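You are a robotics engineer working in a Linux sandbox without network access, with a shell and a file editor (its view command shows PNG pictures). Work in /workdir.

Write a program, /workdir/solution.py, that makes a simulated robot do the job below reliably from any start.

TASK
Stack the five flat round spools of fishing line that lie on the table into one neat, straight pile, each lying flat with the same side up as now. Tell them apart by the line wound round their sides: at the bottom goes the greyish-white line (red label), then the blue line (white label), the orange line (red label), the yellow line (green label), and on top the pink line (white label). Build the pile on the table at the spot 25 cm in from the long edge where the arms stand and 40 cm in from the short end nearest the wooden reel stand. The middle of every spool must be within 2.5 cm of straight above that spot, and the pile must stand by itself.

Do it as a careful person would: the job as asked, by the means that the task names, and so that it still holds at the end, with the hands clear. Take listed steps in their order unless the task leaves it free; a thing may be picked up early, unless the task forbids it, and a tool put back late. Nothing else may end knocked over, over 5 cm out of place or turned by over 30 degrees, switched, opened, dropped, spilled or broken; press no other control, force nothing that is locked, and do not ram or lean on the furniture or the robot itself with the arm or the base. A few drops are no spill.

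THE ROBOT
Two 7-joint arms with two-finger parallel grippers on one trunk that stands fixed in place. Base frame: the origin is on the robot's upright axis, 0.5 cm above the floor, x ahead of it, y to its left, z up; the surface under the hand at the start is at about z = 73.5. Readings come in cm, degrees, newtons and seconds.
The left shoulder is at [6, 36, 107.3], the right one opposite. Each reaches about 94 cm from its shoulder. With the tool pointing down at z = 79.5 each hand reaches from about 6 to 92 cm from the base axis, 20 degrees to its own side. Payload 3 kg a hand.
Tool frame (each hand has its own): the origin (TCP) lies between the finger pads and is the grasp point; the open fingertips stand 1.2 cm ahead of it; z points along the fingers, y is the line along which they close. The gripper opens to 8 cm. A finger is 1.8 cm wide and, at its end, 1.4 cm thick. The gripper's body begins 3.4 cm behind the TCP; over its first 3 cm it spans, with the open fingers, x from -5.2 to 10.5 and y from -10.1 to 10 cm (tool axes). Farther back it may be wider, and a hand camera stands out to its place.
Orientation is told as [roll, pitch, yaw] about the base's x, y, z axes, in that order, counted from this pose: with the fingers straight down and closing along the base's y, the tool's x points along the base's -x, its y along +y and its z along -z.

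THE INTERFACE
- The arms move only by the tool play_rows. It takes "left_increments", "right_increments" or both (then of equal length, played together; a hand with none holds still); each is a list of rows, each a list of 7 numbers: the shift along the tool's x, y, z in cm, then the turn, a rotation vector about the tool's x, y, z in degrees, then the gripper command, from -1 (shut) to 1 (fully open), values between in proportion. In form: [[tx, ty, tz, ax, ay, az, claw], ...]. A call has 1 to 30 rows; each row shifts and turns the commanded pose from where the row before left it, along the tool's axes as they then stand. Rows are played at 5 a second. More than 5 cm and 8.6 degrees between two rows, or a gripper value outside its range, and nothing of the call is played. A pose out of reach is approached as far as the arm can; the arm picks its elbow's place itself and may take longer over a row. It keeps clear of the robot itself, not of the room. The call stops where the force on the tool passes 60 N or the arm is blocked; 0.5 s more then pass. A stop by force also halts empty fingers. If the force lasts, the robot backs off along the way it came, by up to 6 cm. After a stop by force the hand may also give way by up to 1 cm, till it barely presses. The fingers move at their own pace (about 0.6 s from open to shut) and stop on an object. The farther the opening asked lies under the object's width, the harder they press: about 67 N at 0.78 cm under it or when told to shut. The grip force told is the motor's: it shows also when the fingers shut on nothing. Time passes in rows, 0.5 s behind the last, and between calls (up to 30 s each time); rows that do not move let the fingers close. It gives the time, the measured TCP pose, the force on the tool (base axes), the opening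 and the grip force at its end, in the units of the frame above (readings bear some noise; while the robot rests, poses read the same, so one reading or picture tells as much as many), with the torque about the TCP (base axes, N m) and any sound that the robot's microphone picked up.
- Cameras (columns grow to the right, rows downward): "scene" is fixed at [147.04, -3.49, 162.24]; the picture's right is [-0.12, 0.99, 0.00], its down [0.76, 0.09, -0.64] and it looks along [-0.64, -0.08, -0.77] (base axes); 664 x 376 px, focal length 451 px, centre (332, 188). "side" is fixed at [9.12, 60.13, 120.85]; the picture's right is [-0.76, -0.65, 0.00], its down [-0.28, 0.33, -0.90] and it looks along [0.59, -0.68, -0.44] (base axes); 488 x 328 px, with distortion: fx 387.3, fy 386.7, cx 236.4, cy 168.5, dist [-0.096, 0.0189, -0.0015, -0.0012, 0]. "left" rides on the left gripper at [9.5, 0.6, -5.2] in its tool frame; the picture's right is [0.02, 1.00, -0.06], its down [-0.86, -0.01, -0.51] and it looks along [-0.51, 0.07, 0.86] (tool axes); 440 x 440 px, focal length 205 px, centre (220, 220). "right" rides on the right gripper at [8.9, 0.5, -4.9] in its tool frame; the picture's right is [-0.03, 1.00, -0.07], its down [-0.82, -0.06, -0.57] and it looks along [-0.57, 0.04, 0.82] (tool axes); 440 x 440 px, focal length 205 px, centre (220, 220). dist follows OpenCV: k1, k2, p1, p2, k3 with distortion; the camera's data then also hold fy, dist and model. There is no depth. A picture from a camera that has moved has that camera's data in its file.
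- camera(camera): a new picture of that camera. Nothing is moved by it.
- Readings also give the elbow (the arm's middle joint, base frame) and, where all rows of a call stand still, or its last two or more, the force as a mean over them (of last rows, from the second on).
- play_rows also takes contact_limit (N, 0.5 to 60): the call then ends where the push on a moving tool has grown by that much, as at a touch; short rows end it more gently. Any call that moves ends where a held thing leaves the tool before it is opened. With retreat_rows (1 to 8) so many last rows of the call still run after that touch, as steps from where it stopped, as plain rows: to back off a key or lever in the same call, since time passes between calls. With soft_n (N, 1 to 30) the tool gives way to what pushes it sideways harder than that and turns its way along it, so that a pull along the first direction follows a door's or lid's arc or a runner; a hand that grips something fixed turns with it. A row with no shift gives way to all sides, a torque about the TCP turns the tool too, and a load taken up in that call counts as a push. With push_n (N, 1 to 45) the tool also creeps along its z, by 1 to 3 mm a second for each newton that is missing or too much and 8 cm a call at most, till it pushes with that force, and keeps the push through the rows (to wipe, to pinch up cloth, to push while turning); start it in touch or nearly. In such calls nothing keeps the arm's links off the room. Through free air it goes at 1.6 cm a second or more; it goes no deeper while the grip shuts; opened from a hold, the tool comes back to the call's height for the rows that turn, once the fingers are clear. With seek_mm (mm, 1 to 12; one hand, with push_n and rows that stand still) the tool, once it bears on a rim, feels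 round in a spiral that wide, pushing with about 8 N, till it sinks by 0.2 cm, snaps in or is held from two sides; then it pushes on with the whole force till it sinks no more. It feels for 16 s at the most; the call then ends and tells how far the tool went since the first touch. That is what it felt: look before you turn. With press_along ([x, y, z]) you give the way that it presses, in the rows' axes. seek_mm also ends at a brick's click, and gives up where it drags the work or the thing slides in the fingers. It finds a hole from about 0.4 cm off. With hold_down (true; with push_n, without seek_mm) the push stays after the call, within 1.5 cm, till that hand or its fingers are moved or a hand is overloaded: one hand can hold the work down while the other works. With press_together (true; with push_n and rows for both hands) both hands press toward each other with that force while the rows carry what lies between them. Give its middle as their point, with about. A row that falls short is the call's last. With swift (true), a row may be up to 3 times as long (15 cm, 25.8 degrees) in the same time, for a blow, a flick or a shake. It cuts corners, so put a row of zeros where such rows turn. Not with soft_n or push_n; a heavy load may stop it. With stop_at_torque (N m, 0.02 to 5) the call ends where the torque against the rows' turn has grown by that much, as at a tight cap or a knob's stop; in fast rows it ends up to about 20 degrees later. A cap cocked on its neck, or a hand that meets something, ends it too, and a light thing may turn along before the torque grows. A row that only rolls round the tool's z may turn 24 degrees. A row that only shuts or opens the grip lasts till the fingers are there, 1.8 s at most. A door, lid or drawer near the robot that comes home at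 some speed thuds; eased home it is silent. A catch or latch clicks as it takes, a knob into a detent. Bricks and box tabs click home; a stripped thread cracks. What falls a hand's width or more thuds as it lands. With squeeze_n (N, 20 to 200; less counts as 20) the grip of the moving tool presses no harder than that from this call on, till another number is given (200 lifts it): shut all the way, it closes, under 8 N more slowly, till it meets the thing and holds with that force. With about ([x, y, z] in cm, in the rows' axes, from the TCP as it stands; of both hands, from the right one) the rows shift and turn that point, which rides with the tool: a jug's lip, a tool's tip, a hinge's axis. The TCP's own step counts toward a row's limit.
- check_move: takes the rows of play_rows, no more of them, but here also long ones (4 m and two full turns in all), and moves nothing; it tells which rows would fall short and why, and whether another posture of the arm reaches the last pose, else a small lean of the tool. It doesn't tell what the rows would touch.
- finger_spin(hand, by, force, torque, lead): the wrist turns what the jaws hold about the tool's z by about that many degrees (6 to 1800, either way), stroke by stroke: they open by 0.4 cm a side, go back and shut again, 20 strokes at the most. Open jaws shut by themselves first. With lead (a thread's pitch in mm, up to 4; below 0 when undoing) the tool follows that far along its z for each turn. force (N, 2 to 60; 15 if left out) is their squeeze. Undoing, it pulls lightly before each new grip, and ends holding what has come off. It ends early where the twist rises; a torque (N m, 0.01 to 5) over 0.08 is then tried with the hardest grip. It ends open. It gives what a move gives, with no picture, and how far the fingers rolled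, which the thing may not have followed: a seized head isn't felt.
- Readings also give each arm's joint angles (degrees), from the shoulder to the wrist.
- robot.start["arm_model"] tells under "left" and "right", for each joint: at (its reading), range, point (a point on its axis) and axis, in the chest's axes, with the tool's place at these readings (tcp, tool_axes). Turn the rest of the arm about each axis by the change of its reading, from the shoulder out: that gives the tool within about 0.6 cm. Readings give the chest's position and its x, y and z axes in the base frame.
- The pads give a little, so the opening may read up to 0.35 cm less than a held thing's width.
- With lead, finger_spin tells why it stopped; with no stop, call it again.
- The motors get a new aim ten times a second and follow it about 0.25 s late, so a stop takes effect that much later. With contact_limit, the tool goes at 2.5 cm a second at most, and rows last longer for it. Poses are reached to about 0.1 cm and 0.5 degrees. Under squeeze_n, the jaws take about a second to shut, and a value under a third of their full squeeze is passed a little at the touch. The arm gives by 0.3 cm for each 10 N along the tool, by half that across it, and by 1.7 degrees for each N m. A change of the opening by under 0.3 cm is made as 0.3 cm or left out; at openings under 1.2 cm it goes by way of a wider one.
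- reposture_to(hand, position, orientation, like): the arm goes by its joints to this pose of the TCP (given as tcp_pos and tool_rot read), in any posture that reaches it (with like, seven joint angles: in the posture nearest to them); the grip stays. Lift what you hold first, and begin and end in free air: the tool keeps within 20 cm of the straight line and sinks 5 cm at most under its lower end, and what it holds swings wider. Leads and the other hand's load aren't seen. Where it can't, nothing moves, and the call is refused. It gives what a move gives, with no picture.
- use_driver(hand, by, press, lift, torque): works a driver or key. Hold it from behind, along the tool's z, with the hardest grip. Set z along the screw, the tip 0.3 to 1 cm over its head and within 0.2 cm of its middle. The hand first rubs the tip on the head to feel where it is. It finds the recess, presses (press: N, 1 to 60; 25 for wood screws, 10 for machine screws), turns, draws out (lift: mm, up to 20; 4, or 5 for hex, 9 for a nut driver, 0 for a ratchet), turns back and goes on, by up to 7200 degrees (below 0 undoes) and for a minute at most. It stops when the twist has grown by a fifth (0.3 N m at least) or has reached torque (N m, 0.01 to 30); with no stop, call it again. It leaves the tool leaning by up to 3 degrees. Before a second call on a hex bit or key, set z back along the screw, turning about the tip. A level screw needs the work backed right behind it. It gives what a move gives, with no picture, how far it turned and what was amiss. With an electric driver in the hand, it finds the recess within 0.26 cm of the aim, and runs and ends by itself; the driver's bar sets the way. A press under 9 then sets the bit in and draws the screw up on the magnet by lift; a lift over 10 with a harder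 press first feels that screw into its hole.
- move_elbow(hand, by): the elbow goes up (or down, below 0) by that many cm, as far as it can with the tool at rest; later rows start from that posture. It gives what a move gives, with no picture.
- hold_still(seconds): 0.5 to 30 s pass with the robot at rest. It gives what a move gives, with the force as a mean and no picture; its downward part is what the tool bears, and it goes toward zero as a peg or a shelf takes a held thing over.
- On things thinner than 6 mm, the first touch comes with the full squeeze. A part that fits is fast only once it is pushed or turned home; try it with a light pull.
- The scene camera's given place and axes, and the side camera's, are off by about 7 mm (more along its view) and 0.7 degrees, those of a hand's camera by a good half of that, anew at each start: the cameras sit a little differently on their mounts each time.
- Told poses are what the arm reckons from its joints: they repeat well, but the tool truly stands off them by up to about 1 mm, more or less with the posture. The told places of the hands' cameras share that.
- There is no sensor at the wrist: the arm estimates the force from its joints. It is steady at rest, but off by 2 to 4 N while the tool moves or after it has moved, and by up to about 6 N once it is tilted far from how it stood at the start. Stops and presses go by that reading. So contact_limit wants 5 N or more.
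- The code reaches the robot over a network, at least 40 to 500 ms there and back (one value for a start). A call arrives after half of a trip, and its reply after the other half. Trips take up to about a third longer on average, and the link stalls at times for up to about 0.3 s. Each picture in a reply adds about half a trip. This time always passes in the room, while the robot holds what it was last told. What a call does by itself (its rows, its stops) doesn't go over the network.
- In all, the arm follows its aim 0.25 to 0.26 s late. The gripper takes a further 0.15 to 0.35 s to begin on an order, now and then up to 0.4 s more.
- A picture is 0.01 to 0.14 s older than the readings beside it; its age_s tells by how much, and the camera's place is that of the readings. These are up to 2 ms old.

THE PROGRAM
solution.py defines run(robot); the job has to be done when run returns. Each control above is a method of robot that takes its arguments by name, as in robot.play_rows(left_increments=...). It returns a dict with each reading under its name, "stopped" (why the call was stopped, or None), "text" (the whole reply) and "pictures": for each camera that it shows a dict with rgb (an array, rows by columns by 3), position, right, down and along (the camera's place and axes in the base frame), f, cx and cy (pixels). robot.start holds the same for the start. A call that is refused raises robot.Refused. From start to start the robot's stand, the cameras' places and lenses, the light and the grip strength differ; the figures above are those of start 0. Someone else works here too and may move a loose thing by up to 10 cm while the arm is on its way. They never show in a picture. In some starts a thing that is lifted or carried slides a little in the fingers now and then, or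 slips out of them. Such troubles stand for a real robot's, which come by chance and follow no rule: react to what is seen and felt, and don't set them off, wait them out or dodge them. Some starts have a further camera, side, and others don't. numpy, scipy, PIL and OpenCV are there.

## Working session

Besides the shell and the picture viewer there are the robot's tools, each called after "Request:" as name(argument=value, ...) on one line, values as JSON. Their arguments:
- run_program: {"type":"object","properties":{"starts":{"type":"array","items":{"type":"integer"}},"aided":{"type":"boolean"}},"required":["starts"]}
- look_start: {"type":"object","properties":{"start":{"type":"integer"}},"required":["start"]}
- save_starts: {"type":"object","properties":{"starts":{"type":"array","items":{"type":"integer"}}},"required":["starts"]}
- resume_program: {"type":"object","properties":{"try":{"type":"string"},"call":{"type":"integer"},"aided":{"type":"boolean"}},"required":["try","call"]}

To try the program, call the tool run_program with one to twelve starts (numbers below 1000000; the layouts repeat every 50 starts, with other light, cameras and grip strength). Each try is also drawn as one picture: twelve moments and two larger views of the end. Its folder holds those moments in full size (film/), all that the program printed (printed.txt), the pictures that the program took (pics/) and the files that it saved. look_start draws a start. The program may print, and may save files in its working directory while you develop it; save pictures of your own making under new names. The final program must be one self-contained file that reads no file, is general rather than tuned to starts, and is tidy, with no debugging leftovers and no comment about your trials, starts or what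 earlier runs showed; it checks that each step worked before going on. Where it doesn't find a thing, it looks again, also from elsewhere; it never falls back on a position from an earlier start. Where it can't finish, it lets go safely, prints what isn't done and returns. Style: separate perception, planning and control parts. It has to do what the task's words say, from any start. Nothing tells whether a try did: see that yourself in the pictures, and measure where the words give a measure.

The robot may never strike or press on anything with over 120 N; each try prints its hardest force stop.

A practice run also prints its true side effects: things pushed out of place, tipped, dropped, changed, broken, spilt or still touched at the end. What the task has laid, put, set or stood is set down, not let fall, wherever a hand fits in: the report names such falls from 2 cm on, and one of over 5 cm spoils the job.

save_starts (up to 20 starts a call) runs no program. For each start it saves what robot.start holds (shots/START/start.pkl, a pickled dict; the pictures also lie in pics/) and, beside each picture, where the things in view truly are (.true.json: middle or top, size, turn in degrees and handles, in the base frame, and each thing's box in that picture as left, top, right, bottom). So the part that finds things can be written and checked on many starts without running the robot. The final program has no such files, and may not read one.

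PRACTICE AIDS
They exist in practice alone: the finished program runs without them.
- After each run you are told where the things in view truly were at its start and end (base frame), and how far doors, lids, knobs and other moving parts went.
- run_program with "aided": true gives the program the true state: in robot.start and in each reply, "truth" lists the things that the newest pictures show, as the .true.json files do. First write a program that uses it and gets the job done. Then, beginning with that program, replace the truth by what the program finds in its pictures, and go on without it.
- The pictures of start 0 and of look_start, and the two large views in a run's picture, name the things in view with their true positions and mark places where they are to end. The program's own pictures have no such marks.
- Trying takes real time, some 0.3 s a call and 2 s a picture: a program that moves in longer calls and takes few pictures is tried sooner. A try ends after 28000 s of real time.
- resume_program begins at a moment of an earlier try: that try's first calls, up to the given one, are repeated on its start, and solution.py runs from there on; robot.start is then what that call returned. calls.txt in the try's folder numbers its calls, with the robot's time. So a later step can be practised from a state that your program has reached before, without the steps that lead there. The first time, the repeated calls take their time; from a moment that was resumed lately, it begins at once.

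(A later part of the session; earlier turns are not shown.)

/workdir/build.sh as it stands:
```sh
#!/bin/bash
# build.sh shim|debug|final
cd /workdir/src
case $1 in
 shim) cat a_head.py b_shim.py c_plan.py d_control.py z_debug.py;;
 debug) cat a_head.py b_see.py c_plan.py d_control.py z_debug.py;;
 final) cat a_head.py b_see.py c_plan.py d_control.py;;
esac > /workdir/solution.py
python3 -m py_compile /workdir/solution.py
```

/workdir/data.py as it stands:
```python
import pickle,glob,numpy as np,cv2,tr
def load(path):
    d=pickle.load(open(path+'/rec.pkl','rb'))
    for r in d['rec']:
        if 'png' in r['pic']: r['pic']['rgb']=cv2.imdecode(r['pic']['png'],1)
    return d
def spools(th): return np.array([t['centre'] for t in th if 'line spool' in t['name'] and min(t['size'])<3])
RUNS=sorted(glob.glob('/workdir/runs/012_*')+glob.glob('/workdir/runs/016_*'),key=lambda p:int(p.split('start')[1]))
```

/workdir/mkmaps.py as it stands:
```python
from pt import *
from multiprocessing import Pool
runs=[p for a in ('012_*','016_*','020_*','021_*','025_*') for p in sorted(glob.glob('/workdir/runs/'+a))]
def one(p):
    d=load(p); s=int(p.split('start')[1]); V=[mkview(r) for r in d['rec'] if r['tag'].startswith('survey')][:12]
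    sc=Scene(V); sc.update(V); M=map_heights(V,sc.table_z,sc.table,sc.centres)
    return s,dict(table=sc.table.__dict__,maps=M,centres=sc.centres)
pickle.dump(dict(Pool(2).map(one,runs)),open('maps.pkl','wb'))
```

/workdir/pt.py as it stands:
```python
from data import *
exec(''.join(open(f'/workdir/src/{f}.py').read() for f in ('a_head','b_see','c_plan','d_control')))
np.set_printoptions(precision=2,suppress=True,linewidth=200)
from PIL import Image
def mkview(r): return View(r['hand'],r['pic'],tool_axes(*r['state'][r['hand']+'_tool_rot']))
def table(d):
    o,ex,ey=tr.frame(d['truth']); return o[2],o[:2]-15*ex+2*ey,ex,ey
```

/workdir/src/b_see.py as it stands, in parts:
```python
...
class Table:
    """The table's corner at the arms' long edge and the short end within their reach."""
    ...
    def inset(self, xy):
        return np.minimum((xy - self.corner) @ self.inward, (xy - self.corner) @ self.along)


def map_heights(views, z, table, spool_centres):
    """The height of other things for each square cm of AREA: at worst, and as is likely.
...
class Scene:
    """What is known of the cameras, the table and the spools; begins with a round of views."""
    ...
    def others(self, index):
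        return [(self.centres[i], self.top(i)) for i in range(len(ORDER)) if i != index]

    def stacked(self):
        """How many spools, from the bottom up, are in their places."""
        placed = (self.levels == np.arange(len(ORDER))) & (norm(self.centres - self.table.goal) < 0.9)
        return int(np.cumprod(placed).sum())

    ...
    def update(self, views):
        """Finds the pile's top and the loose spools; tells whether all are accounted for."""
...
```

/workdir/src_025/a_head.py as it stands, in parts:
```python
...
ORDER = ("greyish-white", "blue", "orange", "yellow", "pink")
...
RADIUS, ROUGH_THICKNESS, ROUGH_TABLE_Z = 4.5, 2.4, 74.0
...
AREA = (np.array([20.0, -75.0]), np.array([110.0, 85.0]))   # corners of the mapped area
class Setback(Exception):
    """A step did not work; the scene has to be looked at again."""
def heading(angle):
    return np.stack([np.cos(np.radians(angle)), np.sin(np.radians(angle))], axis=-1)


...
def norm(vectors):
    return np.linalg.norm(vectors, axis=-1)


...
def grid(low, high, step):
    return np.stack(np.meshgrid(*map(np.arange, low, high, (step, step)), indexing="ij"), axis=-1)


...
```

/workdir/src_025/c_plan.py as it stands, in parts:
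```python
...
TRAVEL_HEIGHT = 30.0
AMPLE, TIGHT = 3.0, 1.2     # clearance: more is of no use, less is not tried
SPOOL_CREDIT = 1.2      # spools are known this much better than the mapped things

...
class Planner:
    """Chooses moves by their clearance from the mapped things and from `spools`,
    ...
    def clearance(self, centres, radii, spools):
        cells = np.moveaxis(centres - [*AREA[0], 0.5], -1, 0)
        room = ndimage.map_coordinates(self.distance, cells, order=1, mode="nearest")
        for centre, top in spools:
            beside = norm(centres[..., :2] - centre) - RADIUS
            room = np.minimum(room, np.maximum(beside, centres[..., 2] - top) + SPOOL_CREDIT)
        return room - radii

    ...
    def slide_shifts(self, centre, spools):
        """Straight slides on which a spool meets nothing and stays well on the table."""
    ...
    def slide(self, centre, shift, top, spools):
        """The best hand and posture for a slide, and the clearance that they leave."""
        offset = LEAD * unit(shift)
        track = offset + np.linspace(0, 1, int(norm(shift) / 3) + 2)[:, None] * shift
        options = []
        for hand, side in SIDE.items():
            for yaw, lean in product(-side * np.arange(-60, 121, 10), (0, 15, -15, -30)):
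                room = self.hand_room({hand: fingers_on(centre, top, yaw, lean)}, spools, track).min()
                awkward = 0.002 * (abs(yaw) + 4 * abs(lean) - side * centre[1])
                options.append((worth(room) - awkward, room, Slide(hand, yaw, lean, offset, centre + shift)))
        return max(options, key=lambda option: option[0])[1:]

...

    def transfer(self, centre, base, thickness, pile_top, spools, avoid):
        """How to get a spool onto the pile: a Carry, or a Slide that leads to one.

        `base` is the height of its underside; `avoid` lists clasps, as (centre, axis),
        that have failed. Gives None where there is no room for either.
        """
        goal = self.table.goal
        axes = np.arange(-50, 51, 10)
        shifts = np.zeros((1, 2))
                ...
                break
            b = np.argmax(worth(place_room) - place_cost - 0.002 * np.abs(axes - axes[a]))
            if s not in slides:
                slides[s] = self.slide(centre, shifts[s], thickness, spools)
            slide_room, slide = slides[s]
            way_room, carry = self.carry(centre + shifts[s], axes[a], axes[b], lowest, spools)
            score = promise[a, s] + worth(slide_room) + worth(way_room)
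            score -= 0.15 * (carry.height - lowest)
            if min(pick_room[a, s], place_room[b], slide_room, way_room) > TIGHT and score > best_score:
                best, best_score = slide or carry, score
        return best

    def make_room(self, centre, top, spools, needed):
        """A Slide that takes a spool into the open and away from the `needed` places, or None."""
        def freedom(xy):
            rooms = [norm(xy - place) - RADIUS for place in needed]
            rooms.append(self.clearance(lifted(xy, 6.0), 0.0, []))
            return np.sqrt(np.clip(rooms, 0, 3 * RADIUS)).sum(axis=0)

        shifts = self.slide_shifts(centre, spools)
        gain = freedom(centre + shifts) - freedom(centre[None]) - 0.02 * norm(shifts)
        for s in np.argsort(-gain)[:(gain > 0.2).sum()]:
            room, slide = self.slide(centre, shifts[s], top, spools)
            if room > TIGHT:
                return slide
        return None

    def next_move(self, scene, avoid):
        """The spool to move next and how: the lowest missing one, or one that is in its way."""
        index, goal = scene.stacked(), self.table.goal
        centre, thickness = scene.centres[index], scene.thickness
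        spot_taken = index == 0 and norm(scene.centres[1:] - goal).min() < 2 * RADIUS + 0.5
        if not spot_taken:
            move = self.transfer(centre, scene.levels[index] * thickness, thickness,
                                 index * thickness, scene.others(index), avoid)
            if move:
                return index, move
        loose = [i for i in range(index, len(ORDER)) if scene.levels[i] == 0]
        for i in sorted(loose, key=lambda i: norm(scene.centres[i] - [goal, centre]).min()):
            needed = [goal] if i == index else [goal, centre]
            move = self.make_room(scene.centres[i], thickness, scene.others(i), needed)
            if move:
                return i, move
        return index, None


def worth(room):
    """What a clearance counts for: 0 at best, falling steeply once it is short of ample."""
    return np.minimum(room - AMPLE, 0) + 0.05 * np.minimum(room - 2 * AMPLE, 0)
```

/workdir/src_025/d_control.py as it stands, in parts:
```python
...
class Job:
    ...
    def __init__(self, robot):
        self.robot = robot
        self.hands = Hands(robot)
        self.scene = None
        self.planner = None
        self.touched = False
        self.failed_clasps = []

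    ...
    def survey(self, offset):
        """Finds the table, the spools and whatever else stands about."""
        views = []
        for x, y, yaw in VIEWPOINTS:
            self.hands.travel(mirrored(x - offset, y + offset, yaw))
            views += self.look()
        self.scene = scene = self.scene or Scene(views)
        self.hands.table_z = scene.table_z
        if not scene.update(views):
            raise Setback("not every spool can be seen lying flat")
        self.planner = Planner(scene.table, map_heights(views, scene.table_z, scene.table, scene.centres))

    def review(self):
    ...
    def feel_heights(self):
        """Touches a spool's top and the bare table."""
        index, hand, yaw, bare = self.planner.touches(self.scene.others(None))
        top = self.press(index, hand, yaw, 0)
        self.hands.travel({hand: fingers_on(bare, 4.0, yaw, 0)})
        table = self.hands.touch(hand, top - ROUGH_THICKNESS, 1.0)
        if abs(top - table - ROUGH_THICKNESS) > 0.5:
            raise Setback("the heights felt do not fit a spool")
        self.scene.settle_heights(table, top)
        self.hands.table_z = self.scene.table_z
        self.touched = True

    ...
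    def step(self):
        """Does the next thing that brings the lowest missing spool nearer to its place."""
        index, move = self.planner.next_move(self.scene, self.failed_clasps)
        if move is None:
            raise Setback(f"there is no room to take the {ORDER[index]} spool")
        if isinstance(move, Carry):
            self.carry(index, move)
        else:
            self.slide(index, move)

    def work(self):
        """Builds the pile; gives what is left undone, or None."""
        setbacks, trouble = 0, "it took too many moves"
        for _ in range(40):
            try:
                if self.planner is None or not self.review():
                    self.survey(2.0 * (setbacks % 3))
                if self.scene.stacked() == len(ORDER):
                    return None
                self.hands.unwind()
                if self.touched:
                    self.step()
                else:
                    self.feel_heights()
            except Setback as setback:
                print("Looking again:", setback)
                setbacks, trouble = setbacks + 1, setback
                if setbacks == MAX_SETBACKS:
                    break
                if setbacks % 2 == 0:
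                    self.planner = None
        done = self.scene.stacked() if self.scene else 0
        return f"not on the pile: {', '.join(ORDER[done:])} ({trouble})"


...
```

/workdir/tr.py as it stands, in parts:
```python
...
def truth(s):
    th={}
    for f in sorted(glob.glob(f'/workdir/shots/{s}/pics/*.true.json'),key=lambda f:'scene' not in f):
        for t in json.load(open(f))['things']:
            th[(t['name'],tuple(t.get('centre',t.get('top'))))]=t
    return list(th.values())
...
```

View /tmp/a.png

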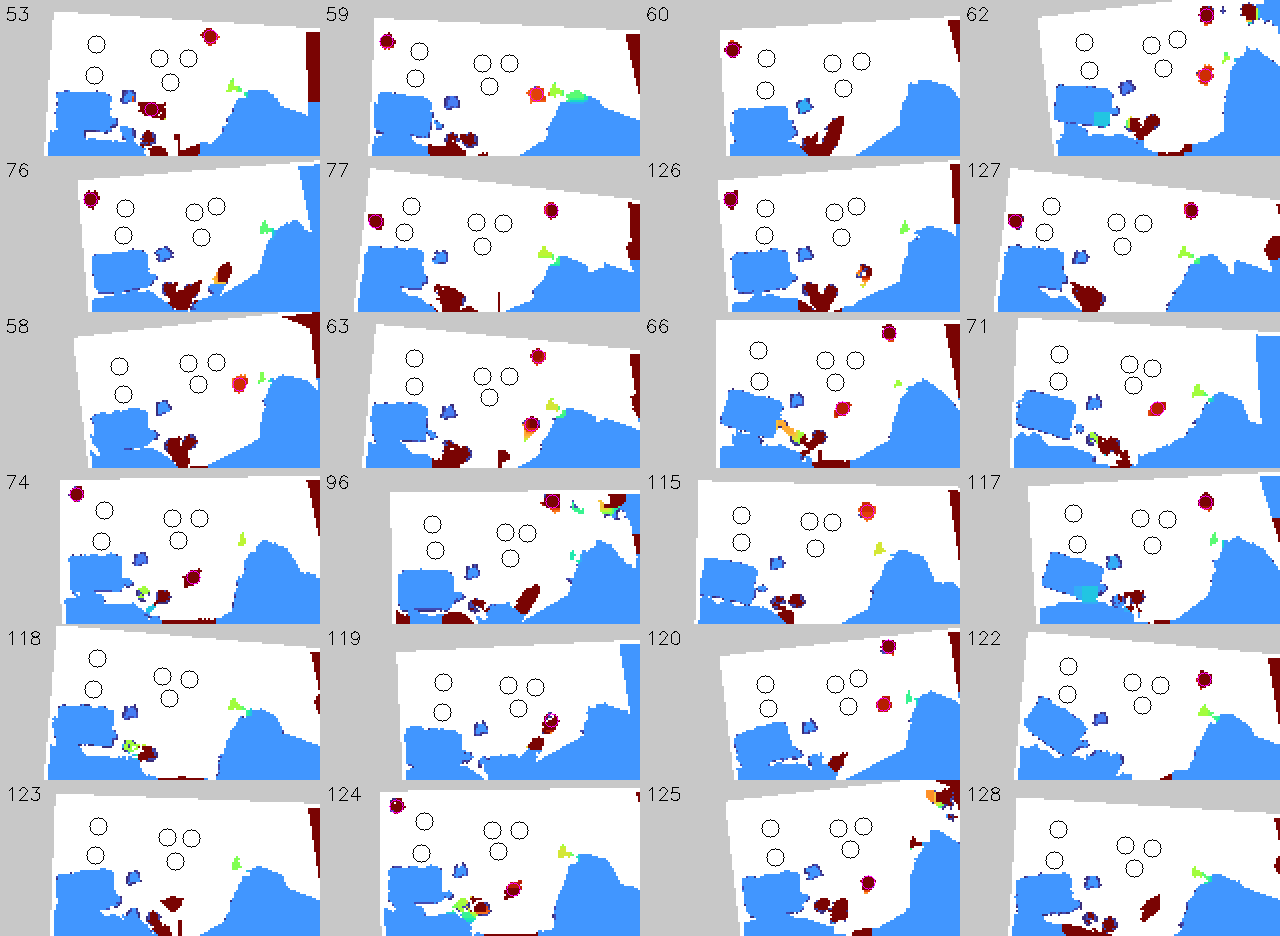

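```bash
cd /workdir && python3 - <<'E'
s=open('src/c_plan.py').read()
old=s[s.index('\n    def next_move'):s.index('def worth')]
new='''

def next_move(planners, scene, avoid):
    """The spool to move next and how: the lowest missing one, or one that is in its way.

    The planners are asked in their order, the most cautious first.
    """
    index, goal = scene.stacked(), scene.table.goal
    centre, thickness = scene.centres[index], scene.thickness
    if index > 0 or norm(scene.centres[1:] - goal).min() > 2 * RADIUS + 0.5:
        for planner in planners:
            move = planner.transfer(centre, scene.levels[index] * thickness, thickness,
                                    index * thickness, scene.others(index), avoid)
            if move:
                return index, move
    loose = [i for i in range(index, len(ORDER)) if scene.levels[i] == 0]
    loose.sort(key=lambda i: norm(scene.centres[i] - [goal, centre]).min())
    for planner, i in product(planners, loose):
        needed = [goal] if i == index else [goal, centre]
        move = planner.make_room(scene.centres[i], thickness, scene.others(i), needed)
        if move:
            return i, move
    raise Setback(f"there is no room to take the {ORDER[index]} spool")


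'''
s=s.replace(old,new); open('src/c_plan.py','w').write(s)
s=open('src/d_control.py').read()
s=s.replace("        self.planner = None\n        self.touched","        self.planners = []\n        self.touched")
s=s.replace("        self.planner = Planner(scene.table, map_heights(views, scene.table_z, scene.table, scene.centres))\n",
"        maps = map_heights(views, scene.table_z, scene.table, scene.centres)\n        self.planners = [Planner(scene.table, heights) for heights in maps]\n")
s=s.replace("self.planner.touches","self.planners[0].touches")
s=s.replace('''self.planner.next_move(self.scene, self.failed_clasps)
        if move is None:
            raise Setback(f"there is no room to take the {ORDER[index]} spool")
''','''next_move(self.planners, self.scene, self.failed_clasps)
''')
s=s.replace("if self.planner is None or","if not self.planners or").replace("                    self.planner = None","                    self.planners = []")
open('src/d_control.py','w').write(s)
E
grep -n "planner" src/d_control.py
cat > sim2.py <<'E'
from pt import *
import sys,time,os
from multiprocessing import Pool
np.set_printoptions(precision=0,suppress=True)
D=pickle.load(open('maps.pkl','rb')); KEYS=list(D)
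def scene(tb,centres,n):
    sc=Scene.__new__(Scene); sc.table=Table.__new__(Table); sc.table.__dict__=tb; sc.thickness=2.4
    sc.centres=centres.copy(); sc.levels=np.zeros(5,int); sc.centres[:n]=sc.table.goal; sc.levels[:n]=range(n); return sc
def play(sc,pls,upto):
    out=[]; loc=lambda c:np.array([(c-sc.table.goal)@sc.table.inward,(c-sc.table.goal)@sc.table.along])
    used=[]
    for k,p in enumerate(pls):
        for name in ('transfer','make_room'):
            def g(*a,f=getattr(Planner,name),p=p,tag='!'*k+('m' if name=='make_room' else '')):
                r=f(p,*a); used.append(tag); return r
            setattr(p,name,g)
    for it in range(12):
        i=sc.stacked()
        if i>=upto: break
        try: j,m=next_move(pls,sc,[])
        except Setback: out.append(f'{i}:NONE'); break
        if isinstance(m,Carry): out.append(f'{used[-1]}C{i}({m.pick_axis},{m.place_axis},+{m.height-i*2.4:.0f})'); sc.centres[i]=sc.table.goal; sc.levels[i]=i
        else: out.append(f'{used[-1]}S{j}({m.hand[0]}{m.yaw}/{m.lean},{loc(m.to)})'); sc.centres[j]=m.to
    else: out.append('LOOP NONE')
    return out
def setup(seed):
    rng=np.random.default_rng(seed); s=KEYS[seed%len(KEYS)]; d=D[s]; i=int(os.environ.get('V',rng.integers(5)))
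    sc=scene(d['table'],d['centres'],i); pls=[Planner(sc.table,h) for h in d['maps']]
    box=[t for t in tr.truth(s%50) if t['name']=='tackle box']
    for _ in range(300):
        c=sc.centres[i]+rng.uniform(5,10)*heading(rng.uniform(0,360))
        if box:
            b=box[0]; q=np.abs(np.array([heading(b['yaw']),heading(b['yaw']+90)])@(c-b['centre'][:2]))-np.array(b['size'][:2])/2
            if norm(np.maximum(q,0))<5: continue
        if pls[1].clearance(np.array([[*c,1.]]),RADIUS,[])[0]>-0.3 and sc.table.inset(c)>5 and min(norm(c-p) for p,_ in sc.others(i))>9.5: sc.centres[i]=c; break
    return s,i,sc,pls
def one(seed):
    s,i,sc,pls=setup(seed); t0=time.time(); c=sc.centres[i]-sc.table.goal
    return ' '.join([f'{seed}/{s} {i}@{np.array([c@sc.table.inward,c@sc.table.along])}',*play(sc,pls,i+1),'%.0fs'%(time.time()-t0)])
if __name__=='__main__':
    for r in Pool(2).imap(one,map(int,sys.argv[1:])): print(r,flush=True)
E
cat > t122.py <<'E'
from sim2 import *
d=load('/workdir/runs/025_start122'); R=d['rec']
V=[mkview(r) for r in R[:12]]
sc=Scene(V); sc.update(V); M0=map_heights(V,sc.table_z,sc.table,sc.centres)
V=[mkview(r) for r in R[43:55]]
sc.levels=np.array([0,1,2,3,0]); sc.centres[:4]=sc.table.goal; sc.update(V)
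for M in (M0,map_heights(V,sc.table_z,sc.table,sc.centres)):
    t0=time.time(); print(play(scene(sc.table.__dict__,sc.centres,4),[Planner(sc.table,h) for h in M],5),time.time()-t0)
E
python3 t122.py; time timeout 500 python3 sim2.py $(seq 0 215) > /tmp/sim.txt; wc -l /tmp/sim.txt; grep -E 'NONE|!|mS' /tmp/sim.txt
```

```text
169:        self.planners = []
188:        self.planners = [Planner(scene.table, heights) for heights in maps]
214:        index, hand, yaw, bare = self.planners[0].touches(self.scene.others(None))
268:        index, move = next_move(self.planners, self.scene, self.failed_clasps)
279:                if not self.planners or not self.review():
294:                    self.planners = []
['!S4(r120/0,[-11. -18.])', 'C4(20,0,+2)'] 9.687217235565186
['!S4(r90/-15,[ -8. -27.])', 'S4(r0/0,[-11. -16.])', 'C4(20,0,+2)'] 14.303961277008057
216 /tmp/sim.txt
7/27 4@[  8. -28.] 4:NONE 19s
18/126 4@[  4. -10.] mS4(l-30/0,[ -4. -18.]) S4(l30/0,[-15.  -2.]) C4(10,0,+2) 15s
33/124 4@[  1. -22.] !S4(r30/-15,[-15.  -3.]) S4(r-10/0,[-12.  14.]) C4(-30,-10,+2) 11s
55/127 4@[  6. -10.] !S4(r60/15,[-15.  -9.]) C4(20,-10,+2) 9s
120/53 1@[-6. 34.] mS4(r0/0,[  0. -20.]) mS2(l0/0,[ 3. 18.]) 1:NONE 58s
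132/74 4@[  6. -28.] !S4(r20/-15,[-14.  -4.]) S4(r0/0,[-14.  11.]) C4(-20,-10,+2) 12s
188/39 2@[14. 12.] mS4(r0/0,[ -0. -23.]) 2:NONE 33s
194/60 4@[  6. -10.] mS4(l-20/15,[  0. -18.]) S4(r60/-15,[-16.  -3.]) C4(10,10,+2) 15s
197/77 4@[  9. -27.] 4:NONE 22s
real	5m39.667s
user	11m11.517s
sys	0m1.731s
```

```bash
cd /workdir && cat > case.py <<'E'
from sim2 import *
tiles=[]
for seed in map(int,sys.argv[1:]):
    s,i,sc,pls=setup(seed); pl=pls[1]; H=D[s]['maps'][1]; c=sc.centres[i]
    sh=pl.slide_shifts(c,sc.others(i))
    short=sh[(norm(sh)<3.1)]
    R=[pl.slide(c,x,2.4,sc.others(i)) for x in short]
    print(seed,s,i,c,'shifts',len(sh),'room here %.1f'%pl.clearance(np.array([[*c,1.]]),RADIUS,[])[0],max(R,key=lambda r:r[0]) if R else None)
    im=cv2.applyColorMap(np.uint8(np.clip(H/26*255,0,255)),cv2.COLORMAP_TURBO)[...,::-1].copy(); im[H==0]=255; im[sc.table.inset(grid(*AREA,1.))<0]=200
    im=cv2.resize(im,None,fx=4,fy=4,interpolation=cv2.INTER_NEAREST); px=lambda c:tuple(int(v) for v in ((np.array(c[:2])-AREA[0]+.5)*4)[::-1])
    for q in sc.centres: cv2.circle(im,px(q),18,(0,0,0),1)
    for x in sh: cv2.circle(im,px(c+x),1,(0,160,0),-1)
    cv2.circle(im,px(c),18,(255,0,0),1); cv2.putText(im,str(seed),(5,20),0,0.6,(0,0,0)); tiles.append(im)
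if len(tiles)%2: tiles.append(tiles[0]*0)
Image.fromarray(np.vstack([np.hstack(tiles[i:i+2]) for i in range(0,len(tiles),2)])).save('/tmp/a.png')
E
python3 case.py 7 120 188 197; grep -h "close_look ->" runs/02[015]_*/log.txt | grep -vE "\(np.float64\(0\.|\(0\." | cut -c1-120; cat runs/02[015]_*/printed.txt | sort | uniq -c
```

```text
7 27 4 [ 72. -43.] shifts 104 room here 0.4 (np.float64(0.33371685740841883), Slide(hand='right', yaw=np.int64(100), lean=-30, offset=array([0., 2.]), to=array([ 72., -40.])))
120 53 1 [61. 24.] shifts 232 room here 3.2 (np.float64(0.9189440846536829), Slide(hand='left', yaw=np.int64(-30), lean=-30, offset=array([ 1., -1.]), to=array([62., 22.])))
188 39 2 [83. -3.] shifts 298 room here 3.9 (np.float64(1.1245017057643962), Slide(hand='right', yaw=np.int64(10), lean=15, offset=array([-1.,  0.]), to=array([80., -3.])))
197 77 4 [ 73. -42.] shifts 110 room here 0.1 (np.float64(0.33371685740841883), Slide(hand='right', yaw=np.int64(90), lean=-30, offset=array([-0.,  1.]), to=array([ 72., -39.])))
   close_look -> (np.float64(1.6113035130798277e-13), array([60.7, 18.8]), 'pic', 23) cpu 0.0
   close_look -> (np.float64(1.5632949447799973e-13), array([72.9,  9.6]), 'pic', 30) cpu 0.0
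   close_look -> (np.float64(2.2106901818267552e-13), array([ 69.3, -28.1]), 'pic', 41) cpu 0.0
   close_look -> (np.float64(1.5668232628627226e-13), array([63.6,  5.6]), 'pic', 16) cpu 0.0
   close_look -> (np.float64(1.5668232628627226e-13), array([56.1,  6.8]), 'pic', 20) cpu 0.0
   close_look -> (np.float64(1.5632949447799973e-13), array([75. ,  9.4]), 'pic', 27) cpu 0.0
   close_look -> (np.float64(2.2106901818267552e-13), array([ 57.3, -25.8]), 'pic', 34) cpu 0.0
   close_look -> (np.float64(1.6113035130798277e-13), array([ 52.2, -11.7]), 'pic', 38) cpu 0.0
   close_look -> (np.float64(1.6113035130798277e-13), array([ 52.2, -12. ]), 'pic', 45) cpu 0.0
   close_look -> (np.float64(1.6113035130798277e-13), array([63.4, 20.6]), 'pic', 16) cpu 0.0
   close_look -> (np.float64(1.6202867315927533e-13), array([62.1, 35.2]), 'pic', 23) cpu 0.0
   close_look -> (np.float64(1.6113035130798277e-13), array([76. , 26.4]), 'pic', 30) cpu 0.0
   close_look -> (np.float64(1.6113035130798277e-13), array([ 60.6, -12.4]), 'pic', 37) cpu 0.0
   close_look -> (np.float64(1.6113035130798277e-13), array([66., 26.]), 'pic', 30) cpu 0.0
   close_look -> (np.float64(1.6113035130798277e-13), array([ 66.6, -11. ]), 'pic', 48) cpu 0.0
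   close_look -> (np.float64(1.6113035130798277e-13), array([59.6, 21.5]), 'pic', 13) cpu 0.0
   close_look -> (np.float64(1.6113035130798277e-13), array([59.8, 21.5]), 'pic', 16) cpu 0.0
   close_look -> (np.float64(1.5631940186722204e-13), array([57.8, 11.2]), 'pic', 20) cpu 0.0
   close_look -> (np.float64(1.6202867315927533e-13), array([57. , 32.6]), 'pic', 23) cpu 0.0
   close_look -> (np.float64(1.6113035130798277e-13), array([72.2, 25. ]), 'pic', 30) cpu 0.0
   close_look -> (np.float64(1.6113035130798277e-13), array([ 58. , -13.1]), 'pic', 37) cpu 0.0
   close_look -> (np.float64(1.6113035130798277e-13), array([65. ,  2.7]), 'pic', 16) cpu 0.0
   close_look -> (np.float64(2.2106901818267552e-13), array([ 52., -23.]), 'pic', 61) cpu 0.0
   close_look -> (np.float64(1.6113035130798277e-13), array([59.6, 21.6]), 'pic', 13) cpu 0.0
   close_look -> (np.float64(1.6113035130798277e-13), array([59.7, 21.7]), 'pic', 16) cpu 0.0
   close_look -> (np.float64(1.6202867315927533e-13), array([57.1, 32.8]), 'pic', 23) cpu 0.0
   close_look -> (np.float64(1.6113035130798277e-13), array([72.3, 25.1]), 'pic', 30) cpu 0.0
   close_look -> (np.float64(1.5668232628627226e-13), array([64.8,  2.8]), 'pic', 13) cpu 0.0
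   close_look -> (np.float64(1.5668232628627226e-13), array([64.8,  2.8]), 'pic', 16) cpu 0.0
   close_look -> (np.float64(1.6113035130798277e-13), array([53.6, -1.4]), 'pic', 20) cpu 0.0
   close_look -> (np.float64(1.5668232628627226e-13), array([76.8,  5.8]), 'pic', 30) cpu 0.0
   close_look -> (np.float64(2.2106901818267552e-13), array([ 56.9, -29.6]), 'pic', 37) cpu 0.0
   close_look -> (np.float64(1.6113035130798277e-13), array([ 52.2, -17.1]), 'pic', 44) cpu 0.0
   close_look -> (np.float64(2.2106901818267552e-13), array([ 69.9, -33.2]), 'pic', 47) cpu 0.0
   close_look -> (np.float64(2.2106901818267552e-13), array([ 50.4, -22. ]), 'pic', 51) cpu 0.0
   close_look -> (np.float64(1.6113035130798277e-13), array([ 52.8, -16.3]), 'pic', 68) cpu 0.0
   close_look -> (np.float64(1.5668232628627226e-13), array([57.2, 18.6]), 'pic', 16) cpu 0.0
   close_look -> (np.float64(1.6202867315927533e-13), array([56.6, 32.8]), 'pic', 23) cpu 0.0
   close_look -> (np.float64(1.5668232628627226e-13), array([63.6,  5.8]), 'pic', 13) cpu 0.0
   close_look -> (np.float64(1.5668232628627226e-13), array([63.6,  5.7]), 'pic', 16) cpu 0.0
   close_look -> (np.float64(1.6113035130798277e-13), array([53.2, -0.2]), 'pic', 20) cpu 0.0
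   close_look -> (np.float64(1.6113035130798277e-13), array([63.6, 19.4]), 'pic', 23) cpu 0.0
   close_look -> (np.float64(1.6113035130798277e-13), array([57.5,  2.5]), 'pic', 27) cpu 0.0
   close_look -> (np.float64(1.5632949447799973e-13), array([74.3,  9.4]), 'pic', 30) cpu 0.0
   close_look -> (np.float64(2.2106901818267552e-13), array([ 68.7, -28.2]), 'pic', 41) cpu 0.0
   close_look -> (np.float64(2.2106901818267552e-13), array([ 56.2, -32.7]), 'pic', 45) cpu 0.0
   close_look -> (np.float64(1.5668232628627226e-13), array([56., 17.]), 'pic', 13) cpu 0.0
   close_look -> (np.float64(1.5668232628627226e-13), array([56., 17.]), 'pic', 16) cpu 0.0
   close_look -> (np.float64(1.6030574802071098e-13), array([56.8, 37.5]), 'pic', 23) cpu 0.0
   close_look -> (np.float64(1.6113035130798277e-13), array([67. , 22.4]), 'pic', 30) cpu 0.0
   close_look -> (np.float64(1.6113035130798277e-13), array([ 51. , -16.3]), 'pic', 38) cpu 0.0
   close_look -> (np.float64(1.6113035130798277e-13), array([ 66.4, -15.9]), 'pic', 41) cpu 0.0
   close_look -> (np.float64(2.2106901818267552e-13), array([ 52.7, -26. ]), 'pic', 38) cpu 0.0
   close_look -> (np.float64(1.5631940186722204e-13), array([56.8, 10.6]), 'pic', 13) cpu 0.0
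   close_look -> (np.float64(1.5668232628627226e-13), array([67.6, 13.8]), 'pic', 16) cpu 0.0
   close_look -> (np.float64(2.2106901818267552e-13), array([ 68.4, -24.6]), 'pic', 22) cpu 0.0
   close_look -> (np.float64(1.6113035130798277e-13), array([67.5, 25.9]), 'pic', 50) cpu 0.0
   close_look -> (np.float64(1.6113035130798277e-13), array([61.1, 22.2]), 'pic', 57) cpu 0.0
   close_look -> (np.float64(1.6113035130798277e-13), array([58.2, 25.6]), 'pic', 61) cpu 0.0
   close_look -> (np.float64(1.6113035130798277e-13), array([ 59.9, -19.5]), 'pic', 38) cpu 0.0
   close_look -> (np.float64(2.2106901818267552e-13), array([ 62.4, -26.3]), 'pic', 45) cpu 0.0
   close_look -> (np.float64(1.5632949447799973e-13), array([58.3,  9. ]), 'pic', 13) cpu 0.0
   close_look -> (np.float64(1.5632949447799973e-13), array([58.4,  9. ]), 'pic', 16) cpu 0.0
   close_look -> (np.float64(1.6113035130798277e-13), array([59. , 20.8]), 'pic', 23) cpu 0.0
   close_look -> (np.float64(1.6113035130798277e-13), array([72.2, 19.6]), 'pic', 34) cpu 0.0
   close_look -> (np.float64(2.2106901818267552e-13), array([ 55.2, -24.6]), 'pic', 37) cpu 0.0
   close_look -> (np.float64(2.2106901818267552e-13), array([ 55.7, -27.4]), 'pic', 41) cpu 0.0
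   close_look -> (np.float64(2.2106901818267552e-13), array([ 57.2, -31.1]), 'pic', 48) cpu 0.0
   close_look -> (np.float64(1.5668232628627226e-13), array([57. , 14.6]), 'pic', 13) cpu 0.0
   close_look -> (np.float64(1.5668232628627226e-13), array([57. , 14.5]), 'pic', 16) cpu 0.0
   close_look -> (np.float64(1.6113035130798277e-13), array([57.2, 27.9]), 'pic', 23) cpu 0.0
   close_look -> (np.float64(1.6113035130798277e-13), array([70.2, 20.8]), 'pic', 30) cpu 0.0
   close_look -> (np.float64(1.6113035130798277e-13), array([ 69.8, -16.5]), 'pic', 41) cpu 0.0
   close_look -> (np.float64(2.2106901818267552e-13), array([ 57.2, -27.2]), 'pic', 45) cpu 0.0
   close_look -> (np.float64(1.5668232628627226e-13), array([58. ,  5.8]), 'pic', 13) cpu 0.0
   close_look -> (np.float64(1.5668232628627226e-13), array([58.1,  5.8]), 'pic', 16) cpu 0.0
   close_look -> (np.float64(1.6113035130798277e-13), array([59.4, 19. ]), 'pic', 24) cpu 0.0
   close_look -> (np.float64(1.5632949447799973e-13), array([69.1,  9.2]), 'pic', 27) cpu 0.0
   close_look -> (np.float64(1.5668232628627226e-13), array([63.4, 16. ]), 'pic', 31) cpu 0.0
   close_look -> (np.float64(1.6113035130798277e-13), array([56.9, 21.5]), 'pic', 16) cpu 0.0
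   close_look -> (np.float64(1.5668232628627226e-13), array([58. , 18.7]), 'pic', 20) cpu 0.0
   close_look -> (np.float64(1.6202867315927533e-13), array([63.2, 32.2]), 'pic', 23) cpu 0.0
   close_look -> (np.float64(1.6113035130798277e-13), array([ 57.7, -14.3]), 'pic', 41) cpu 0.0
   close_look -> (np.float64(1.6113035130798277e-13), array([ 75.7, -14.4]), 'pic', 44) cpu 0.0
   close_look -> (np.float64(2.2106901818267552e-13), array([ 61.3, -22.7]), 'pic', 48) cpu 0.0
   close_look -> (np.float64(1.6113035130798277e-13), array([61.6, 22. ]), 'pic', 13) cpu 0.0
   close_look -> (np.float64(1.6113035130798277e-13), array([61.6, 22. ]), 'pic', 16) cpu 0.0
   close_look -> (np.float64(1.6113035130798277e-13), array([73. , 28.6]), 'pic', 30) cpu 0.0
   close_look -> (np.float64(1.6113035130798277e-13), array([ 73.9, -11.4]), 'pic', 41) cpu 0.0
   close_look -> (np.float64(1.5631940186722204e-13), array([60.8, 10.6]), 'pic', 13) cpu 0.0
   close_look -> (np.float64(1.5631940186722204e-13), array([60.9, 10.6]), 'pic', 16) cpu 0.0
   close_look -> (np.float64(1.5668232628627226e-13), array([51.4,  2.9]), 'pic', 20) cpu 0.0
   close_look -> (np.float64(1.6113035130798277e-13), array([62.2, 24.8]), 'pic', 23) cpu 0.0
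   close_look -> (np.float64(1.5668232628627226e-13), array([56.8, 15.7]), 'pic', 27) cpu 0.0
   close_look -> (np.float64(1.5668232628627226e-13), array([72.5, 15.8]), 'pic', 30) cpu 0.0
   close_look -> (np.float64(2.2106901818267552e-13), array([ 66.6, -21.4]), 'pic', 41) cpu 0.0
   close_look -> (np.float64(1.5668232628627226e-13), array([60.4,  8. ]), 'pic', 13) cpu 0.0
   close_look -> (np.float64(1.5668232628627226e-13), array([60.5,  7.9]), 'pic', 16) cpu 0.0
   close_look -> (np.float64(2.2106901818267552e-13), array([ 62.3, -23.3]), 'pic', 44) cpu 0.0
   close_look -> (np.float64(1.6113035130798277e-13), array([56.2, 23.7]), 'pic', 16) cpu 0.0
   close_look -> (np.float64(1.5668232628627226e-13), array([49.,  4.]), 'pic', 20) cpu 0.0
   close_look -> (np.float64(1.6202867315927533e-13), array([53.6, 33.8]), 'pic', 27) cpu 0.0
   close_look -> (np.float64(1.6113035130798277e-13), array([66.2, 29.6]), 'pic', 30) cpu 0.0
   close_look -> (np.float64(1.6113035130798277e-13), array([70.2, -7.6]), 'pic', 41) cpu 0.0
     23 All five spools are stacked on the spot.
      5 Looking again: a hand was held up on its way
      1 Looking again: the arms cannot carry the pink spool that way
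      2 Looking again: the fingers did not meet the surface
      2 Looking again: there is no room to take the greyish-white spool
     11 Looking again: there is no room to take the pink spool
      1 Not finished; not on the pile: pink (there is no room to take the pink spool)
```

View /tmp/a.png

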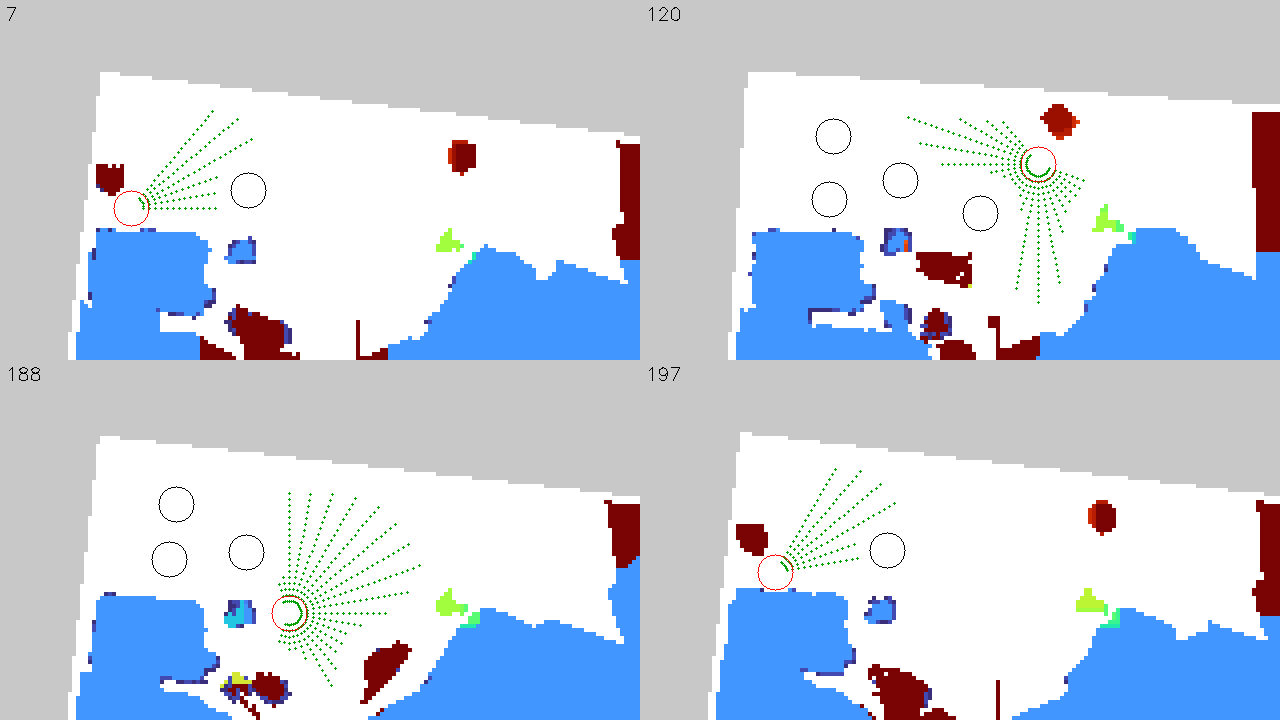

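```bash
cd /workdir && python3 - <<'E'
s=open('src/c_plan.py').read()
old=s[s.index('def next_move'):s.index('def worth')]
new='''def next_move(planners, scene, avoid):
    """The spool to move next and how: the lowest missing one, or one that is in its way.

    The planners and the margins are tried in their order, the most cautious first.
    """
    index, goal = scene.stacked(), scene.table.goal
    centre, thickness = scene.centres[index], scene.thickness
    spot_free = index > 0 or norm(scene.centres[1:] - goal).min() > 2 * RADIUS + 0.5
    loose = [i for i in range(index, len(ORDER)) if scene.levels[i] == 0]
    loose.sort(key=lambda i: norm(scene.centres[i] - [goal, centre]).min())
    for margin in MARGINS:
        for planner in planners if spot_free else ():
            move = planner.transfer(centre, scene.levels[index] * thickness, thickness,
                                    index * thickness, scene.others(index), avoid, margin)
            if move:
                return index, move
        for planner, i in product(planners, loose):
            needed = [goal] if i == index else [goal, centre]
            move = planner.make_room(scene.centres[i], thickness, scene.others(i), needed, margin)
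            if move:
                return i, move
    raise Setback(f"there is no room to take the {ORDER[index]} spool")


'''
s=s.replace(old,new)
s=s.replace("AMPLE, TIGHT = 3.0, 1.2     # clearance: more is of no use, less is not tried\n","AMPLE = 3.0             # more clearance than this is of little use\nMARGINS = (1.2, 0.3)    # the least clearance: as a rule, and as a last resort\n")
s=s.replace("pile_top, spools, avoid):","pile_top, spools, avoid, margin):").replace("way_room) > TIGHT","way_room) > margin").replace("spools, needed):","spools, needed, margin):").replace("room > TIGHT","room > margin").replace("(0, 15, -15, -30)","(0, 15, -15, 25, -30)")
assert 'TIGHT' not in s
open('src/c_plan.py','w').write(s)
E
python3 sim2.py 7 120 188 197; timeout 450 python3 sim2.py $(seq 216 431) > /tmp/sim.txt; wc -l /tmp/sim.txt; grep -E 'NONE|!|mS' /tmp/sim.txt; grep -c '/25' /tmp/sim.txt
```

```text
7/27 4@[  8. -28.] !mS4(r100/-30,[  5. -18.]) S4(r0/25,[-16.  -9.]) C4(20,-10,+2) 45s
120/53 1@[-6. 34.] S1(r110/25,[-14.   8.]) C1(0,-10,+2) 2s
188/39 2@[14. 12.] S2(r0/25,[-4. 29.]) C2(10,-10,+2) 5s
197/77 4@[  9. -27.] !mS4(r100/-30,[  1. -16.]) S4(r30/0,[-16.  -9.]) C4(20,-10,+2) 49s
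216 /tmp/sim.txt
240/74 4@[  7. -14.] !S4(r50/25,[-14.  -2.]) S4(r0/0,[-14.  12.]) C4(-20,-10,+2) 13s
302/60 4@[  9. -12.] !S4(r70/15,[-18.  -5.]) C4(-10,0,+2) 8s
306/126 4@[  6. -11.] !S4(r60/25,[-17.  -5.]) C4(0,0,+2) 9s
307/127 4@[  5. -10.] !S4(r100/0,[-14. -15.]) S4(r0/0,[-14.  -8.]) C4(20,-10,+2) 12s
11
```

```bash
cd /workdir && grep -h -B4 "SETBACK in \(carry\|slide\|review\|survey\) a hand" runs/02[015]_*/log.txt | cut -c1-330; grep -l "a hand was held" runs/02[015]_*/log.txt
```

```text
      #174 t459 l [51.84, 7.13, 79.52] [-0.1, -18.1, -80.0] F[-1.1, 0.0, -0.1] r [54.38, -5.32, 79.44] [0.1, -18.1, 99.7] F[-0.1, 0.9, 0.5] 12.0 
      #175 t462 l [51.85, 7.1, 77.1] [-0.1, -18.1, -80.0] F[0.3, 0.8, 0.7] r [54.39, -5.34, 76.94] [0.1, -18.1, 99.7] F[-0.6, 2.3, 0.3] 12.0 
      #176 t464 l [52.0, 6.26, 77.05] [-0.1, -18.1, -80.0] F[-0.6, 0.5, 0.0] r [54.22, -4.56, 76.93] [0.1, -18.1, 99.7] F[0.7, 2.9, 0.3]  STOP stopped in row 6 (left hand): the arm was blocked (arm near the other arm); the commanded pose is now the measured one
      #177 t466 l [51.73, 7.95, 77.03] [-0.1, -18.1, -80.0] F[-0.9, -1.1, 0.3] r [54.54, -6.23, 76.91] [0.1, -18.1, 99.7] F[-0.2, 2.7, -0.1]  
  SETBACK in carry a hand was held up on its way
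--
   close_look -> (np.float64(0.3162277660169239), array([ 53.1, -13.5]), 'pic', 38) cpu 0.0
      check every row is in reach
      #131 t300 l [51.99, -7.26, 78.56] [-0.2, -17.9, -79.9] F[0.1, -1.4, 0.0] r [54.11, -19.76, 78.55] [-0.3, -18.2, 99.7] F[0.1, 2.1, 1.5] 12.0 
      #132 t302 l [52.04, -7.28, 77.89] [0.0, -17.9, -79.9] F[0.6, -0.1, 0.1] r [54.05, -19.78, 77.21] [-0.3, -18.2, 99.7] F[-0.7, 1.6, 1.6] 12.0 STOP stopped in row 9 (left hand): the force on the tool changed by as much as was asked; the commanded pose now lies on the row's line, as far along as the tool got
  SETBACK in carry a hand was held up on its way
--
      #174 t417 l [47.57, 4.72, 78.65] [-0.1, -18.0, -69.4] F[0.6, 0.9, 0.3] r [51.85, -7.49, 78.76] [0.1, -18.1, 109.9] F[-0.2, 0.3, 0.8] 12.0 
      #175 t420 l [47.61, 4.72, 76.17] [-0.1, -17.9, -69.4] F[1.9, 0.7, 0.4] r [51.87, -7.58, 76.32] [0.1, -18.1, 109.9] F[-1.7, 1.2, 1.8] 12.0 
      #176 t422 l [48.04, 3.58, 76.18] [-0.1, -18.0, -69.4] F[-0.6, 3.1, -0.4] r [51.47, -6.37, 76.3] [0.1, -18.1, 109.9] F[-1.3, 0.4, 1.1]  STOP stopped in row 8 (left hand): the arm was blocked (hand on something outside); the commanded pose is now the measured one
      #177 t424 l [47.41, 5.16, 76.15] [-0.1, -18.0, -69.4] F[1.4, 1.1, -0.8] r [52.09, -7.98, 76.32] [0.1, -18.1, 109.9] F[-0.8, 2.8, 0.9]  
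  SETBACK in carry a hand was held up on its way
--
      #160 t403 l [58.91, 28.31, 75.88] [0.1, -18.4, -70.2] F[0.3, -0.5, 0.4] r [63.01, 16.18, 75.82] [0.2, -18.1, 110.2] F[0.0, 2.6, -0.1] 12.0 
      #161 t406 l [59.27, 26.96, 75.79] [-0.1, -18.1, -70.1] F[-2.7, 7.0, 1.1] r [62.71, 17.36, 75.84] [0.0, -17.7, 109.6] F[6.0, -4.1, -1.2]  
      #162 t407 l [59.25, 26.97, 75.8] [-0.2, -18.0, -70.2] F[0.5, 2.5, -1.1] r [62.74, 17.33, 75.84] [0.0, -17.7, 109.5] F[2.6, 0.8, -0.5]  STOP stopped in row 1 (left hand): the arm was blocked (hand on something outside); the commanded pose is now the measured one
      #163 t409 l [58.59, 28.75, 75.74] [-0.1, -18.1, -70.2] F[0.5, 1.5, 0.1] r [63.31, 15.59, 75.85] [0.0, -17.8, 109.6] F[1.7, 1.4, -0.9]  
  SETBACK in carry a hand was held up on its way
--
   close_look -> (np.float64(0.22360679775019188), array([ 55. , -26.3]), 'pic', 35) cpu 0.0
      check every row is in reach
      #121 t274 l [55.14, -19.95, 79.63] [0.1, -17.9, -89.8] F[2.3, -1.2, 0.3] r [54.81, -32.91, 79.64] [0.2, -17.7, 89.9] F[-0.8, -0.2, 1.2] 12.0 
      #122 t277 l [55.06, -19.87, 78.36] [0.1, -17.9, -89.8] F[2.5, 0.0, 0.8] r [54.95, -32.95, 78.74] [0.2, -17.7, 90.0] F[-2.2, -0.4, 4.1] 12.0 STOP stopped in row 9 (right hand): the force on the tool changed by as much as was asked; the commanded pose now lies on the row's line, as far along as the tool got
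  SETBACK in carry a hand was held up on its way
runs/020_start60/log.txt
runs/020_start62/log.txt
runs/021_start126/log.txt
runs/021_start74/log.txt
runs/025_start123/log.txt
```

```bash
cd /workdir && ./build.sh debug && echo built
```

```text
built
```

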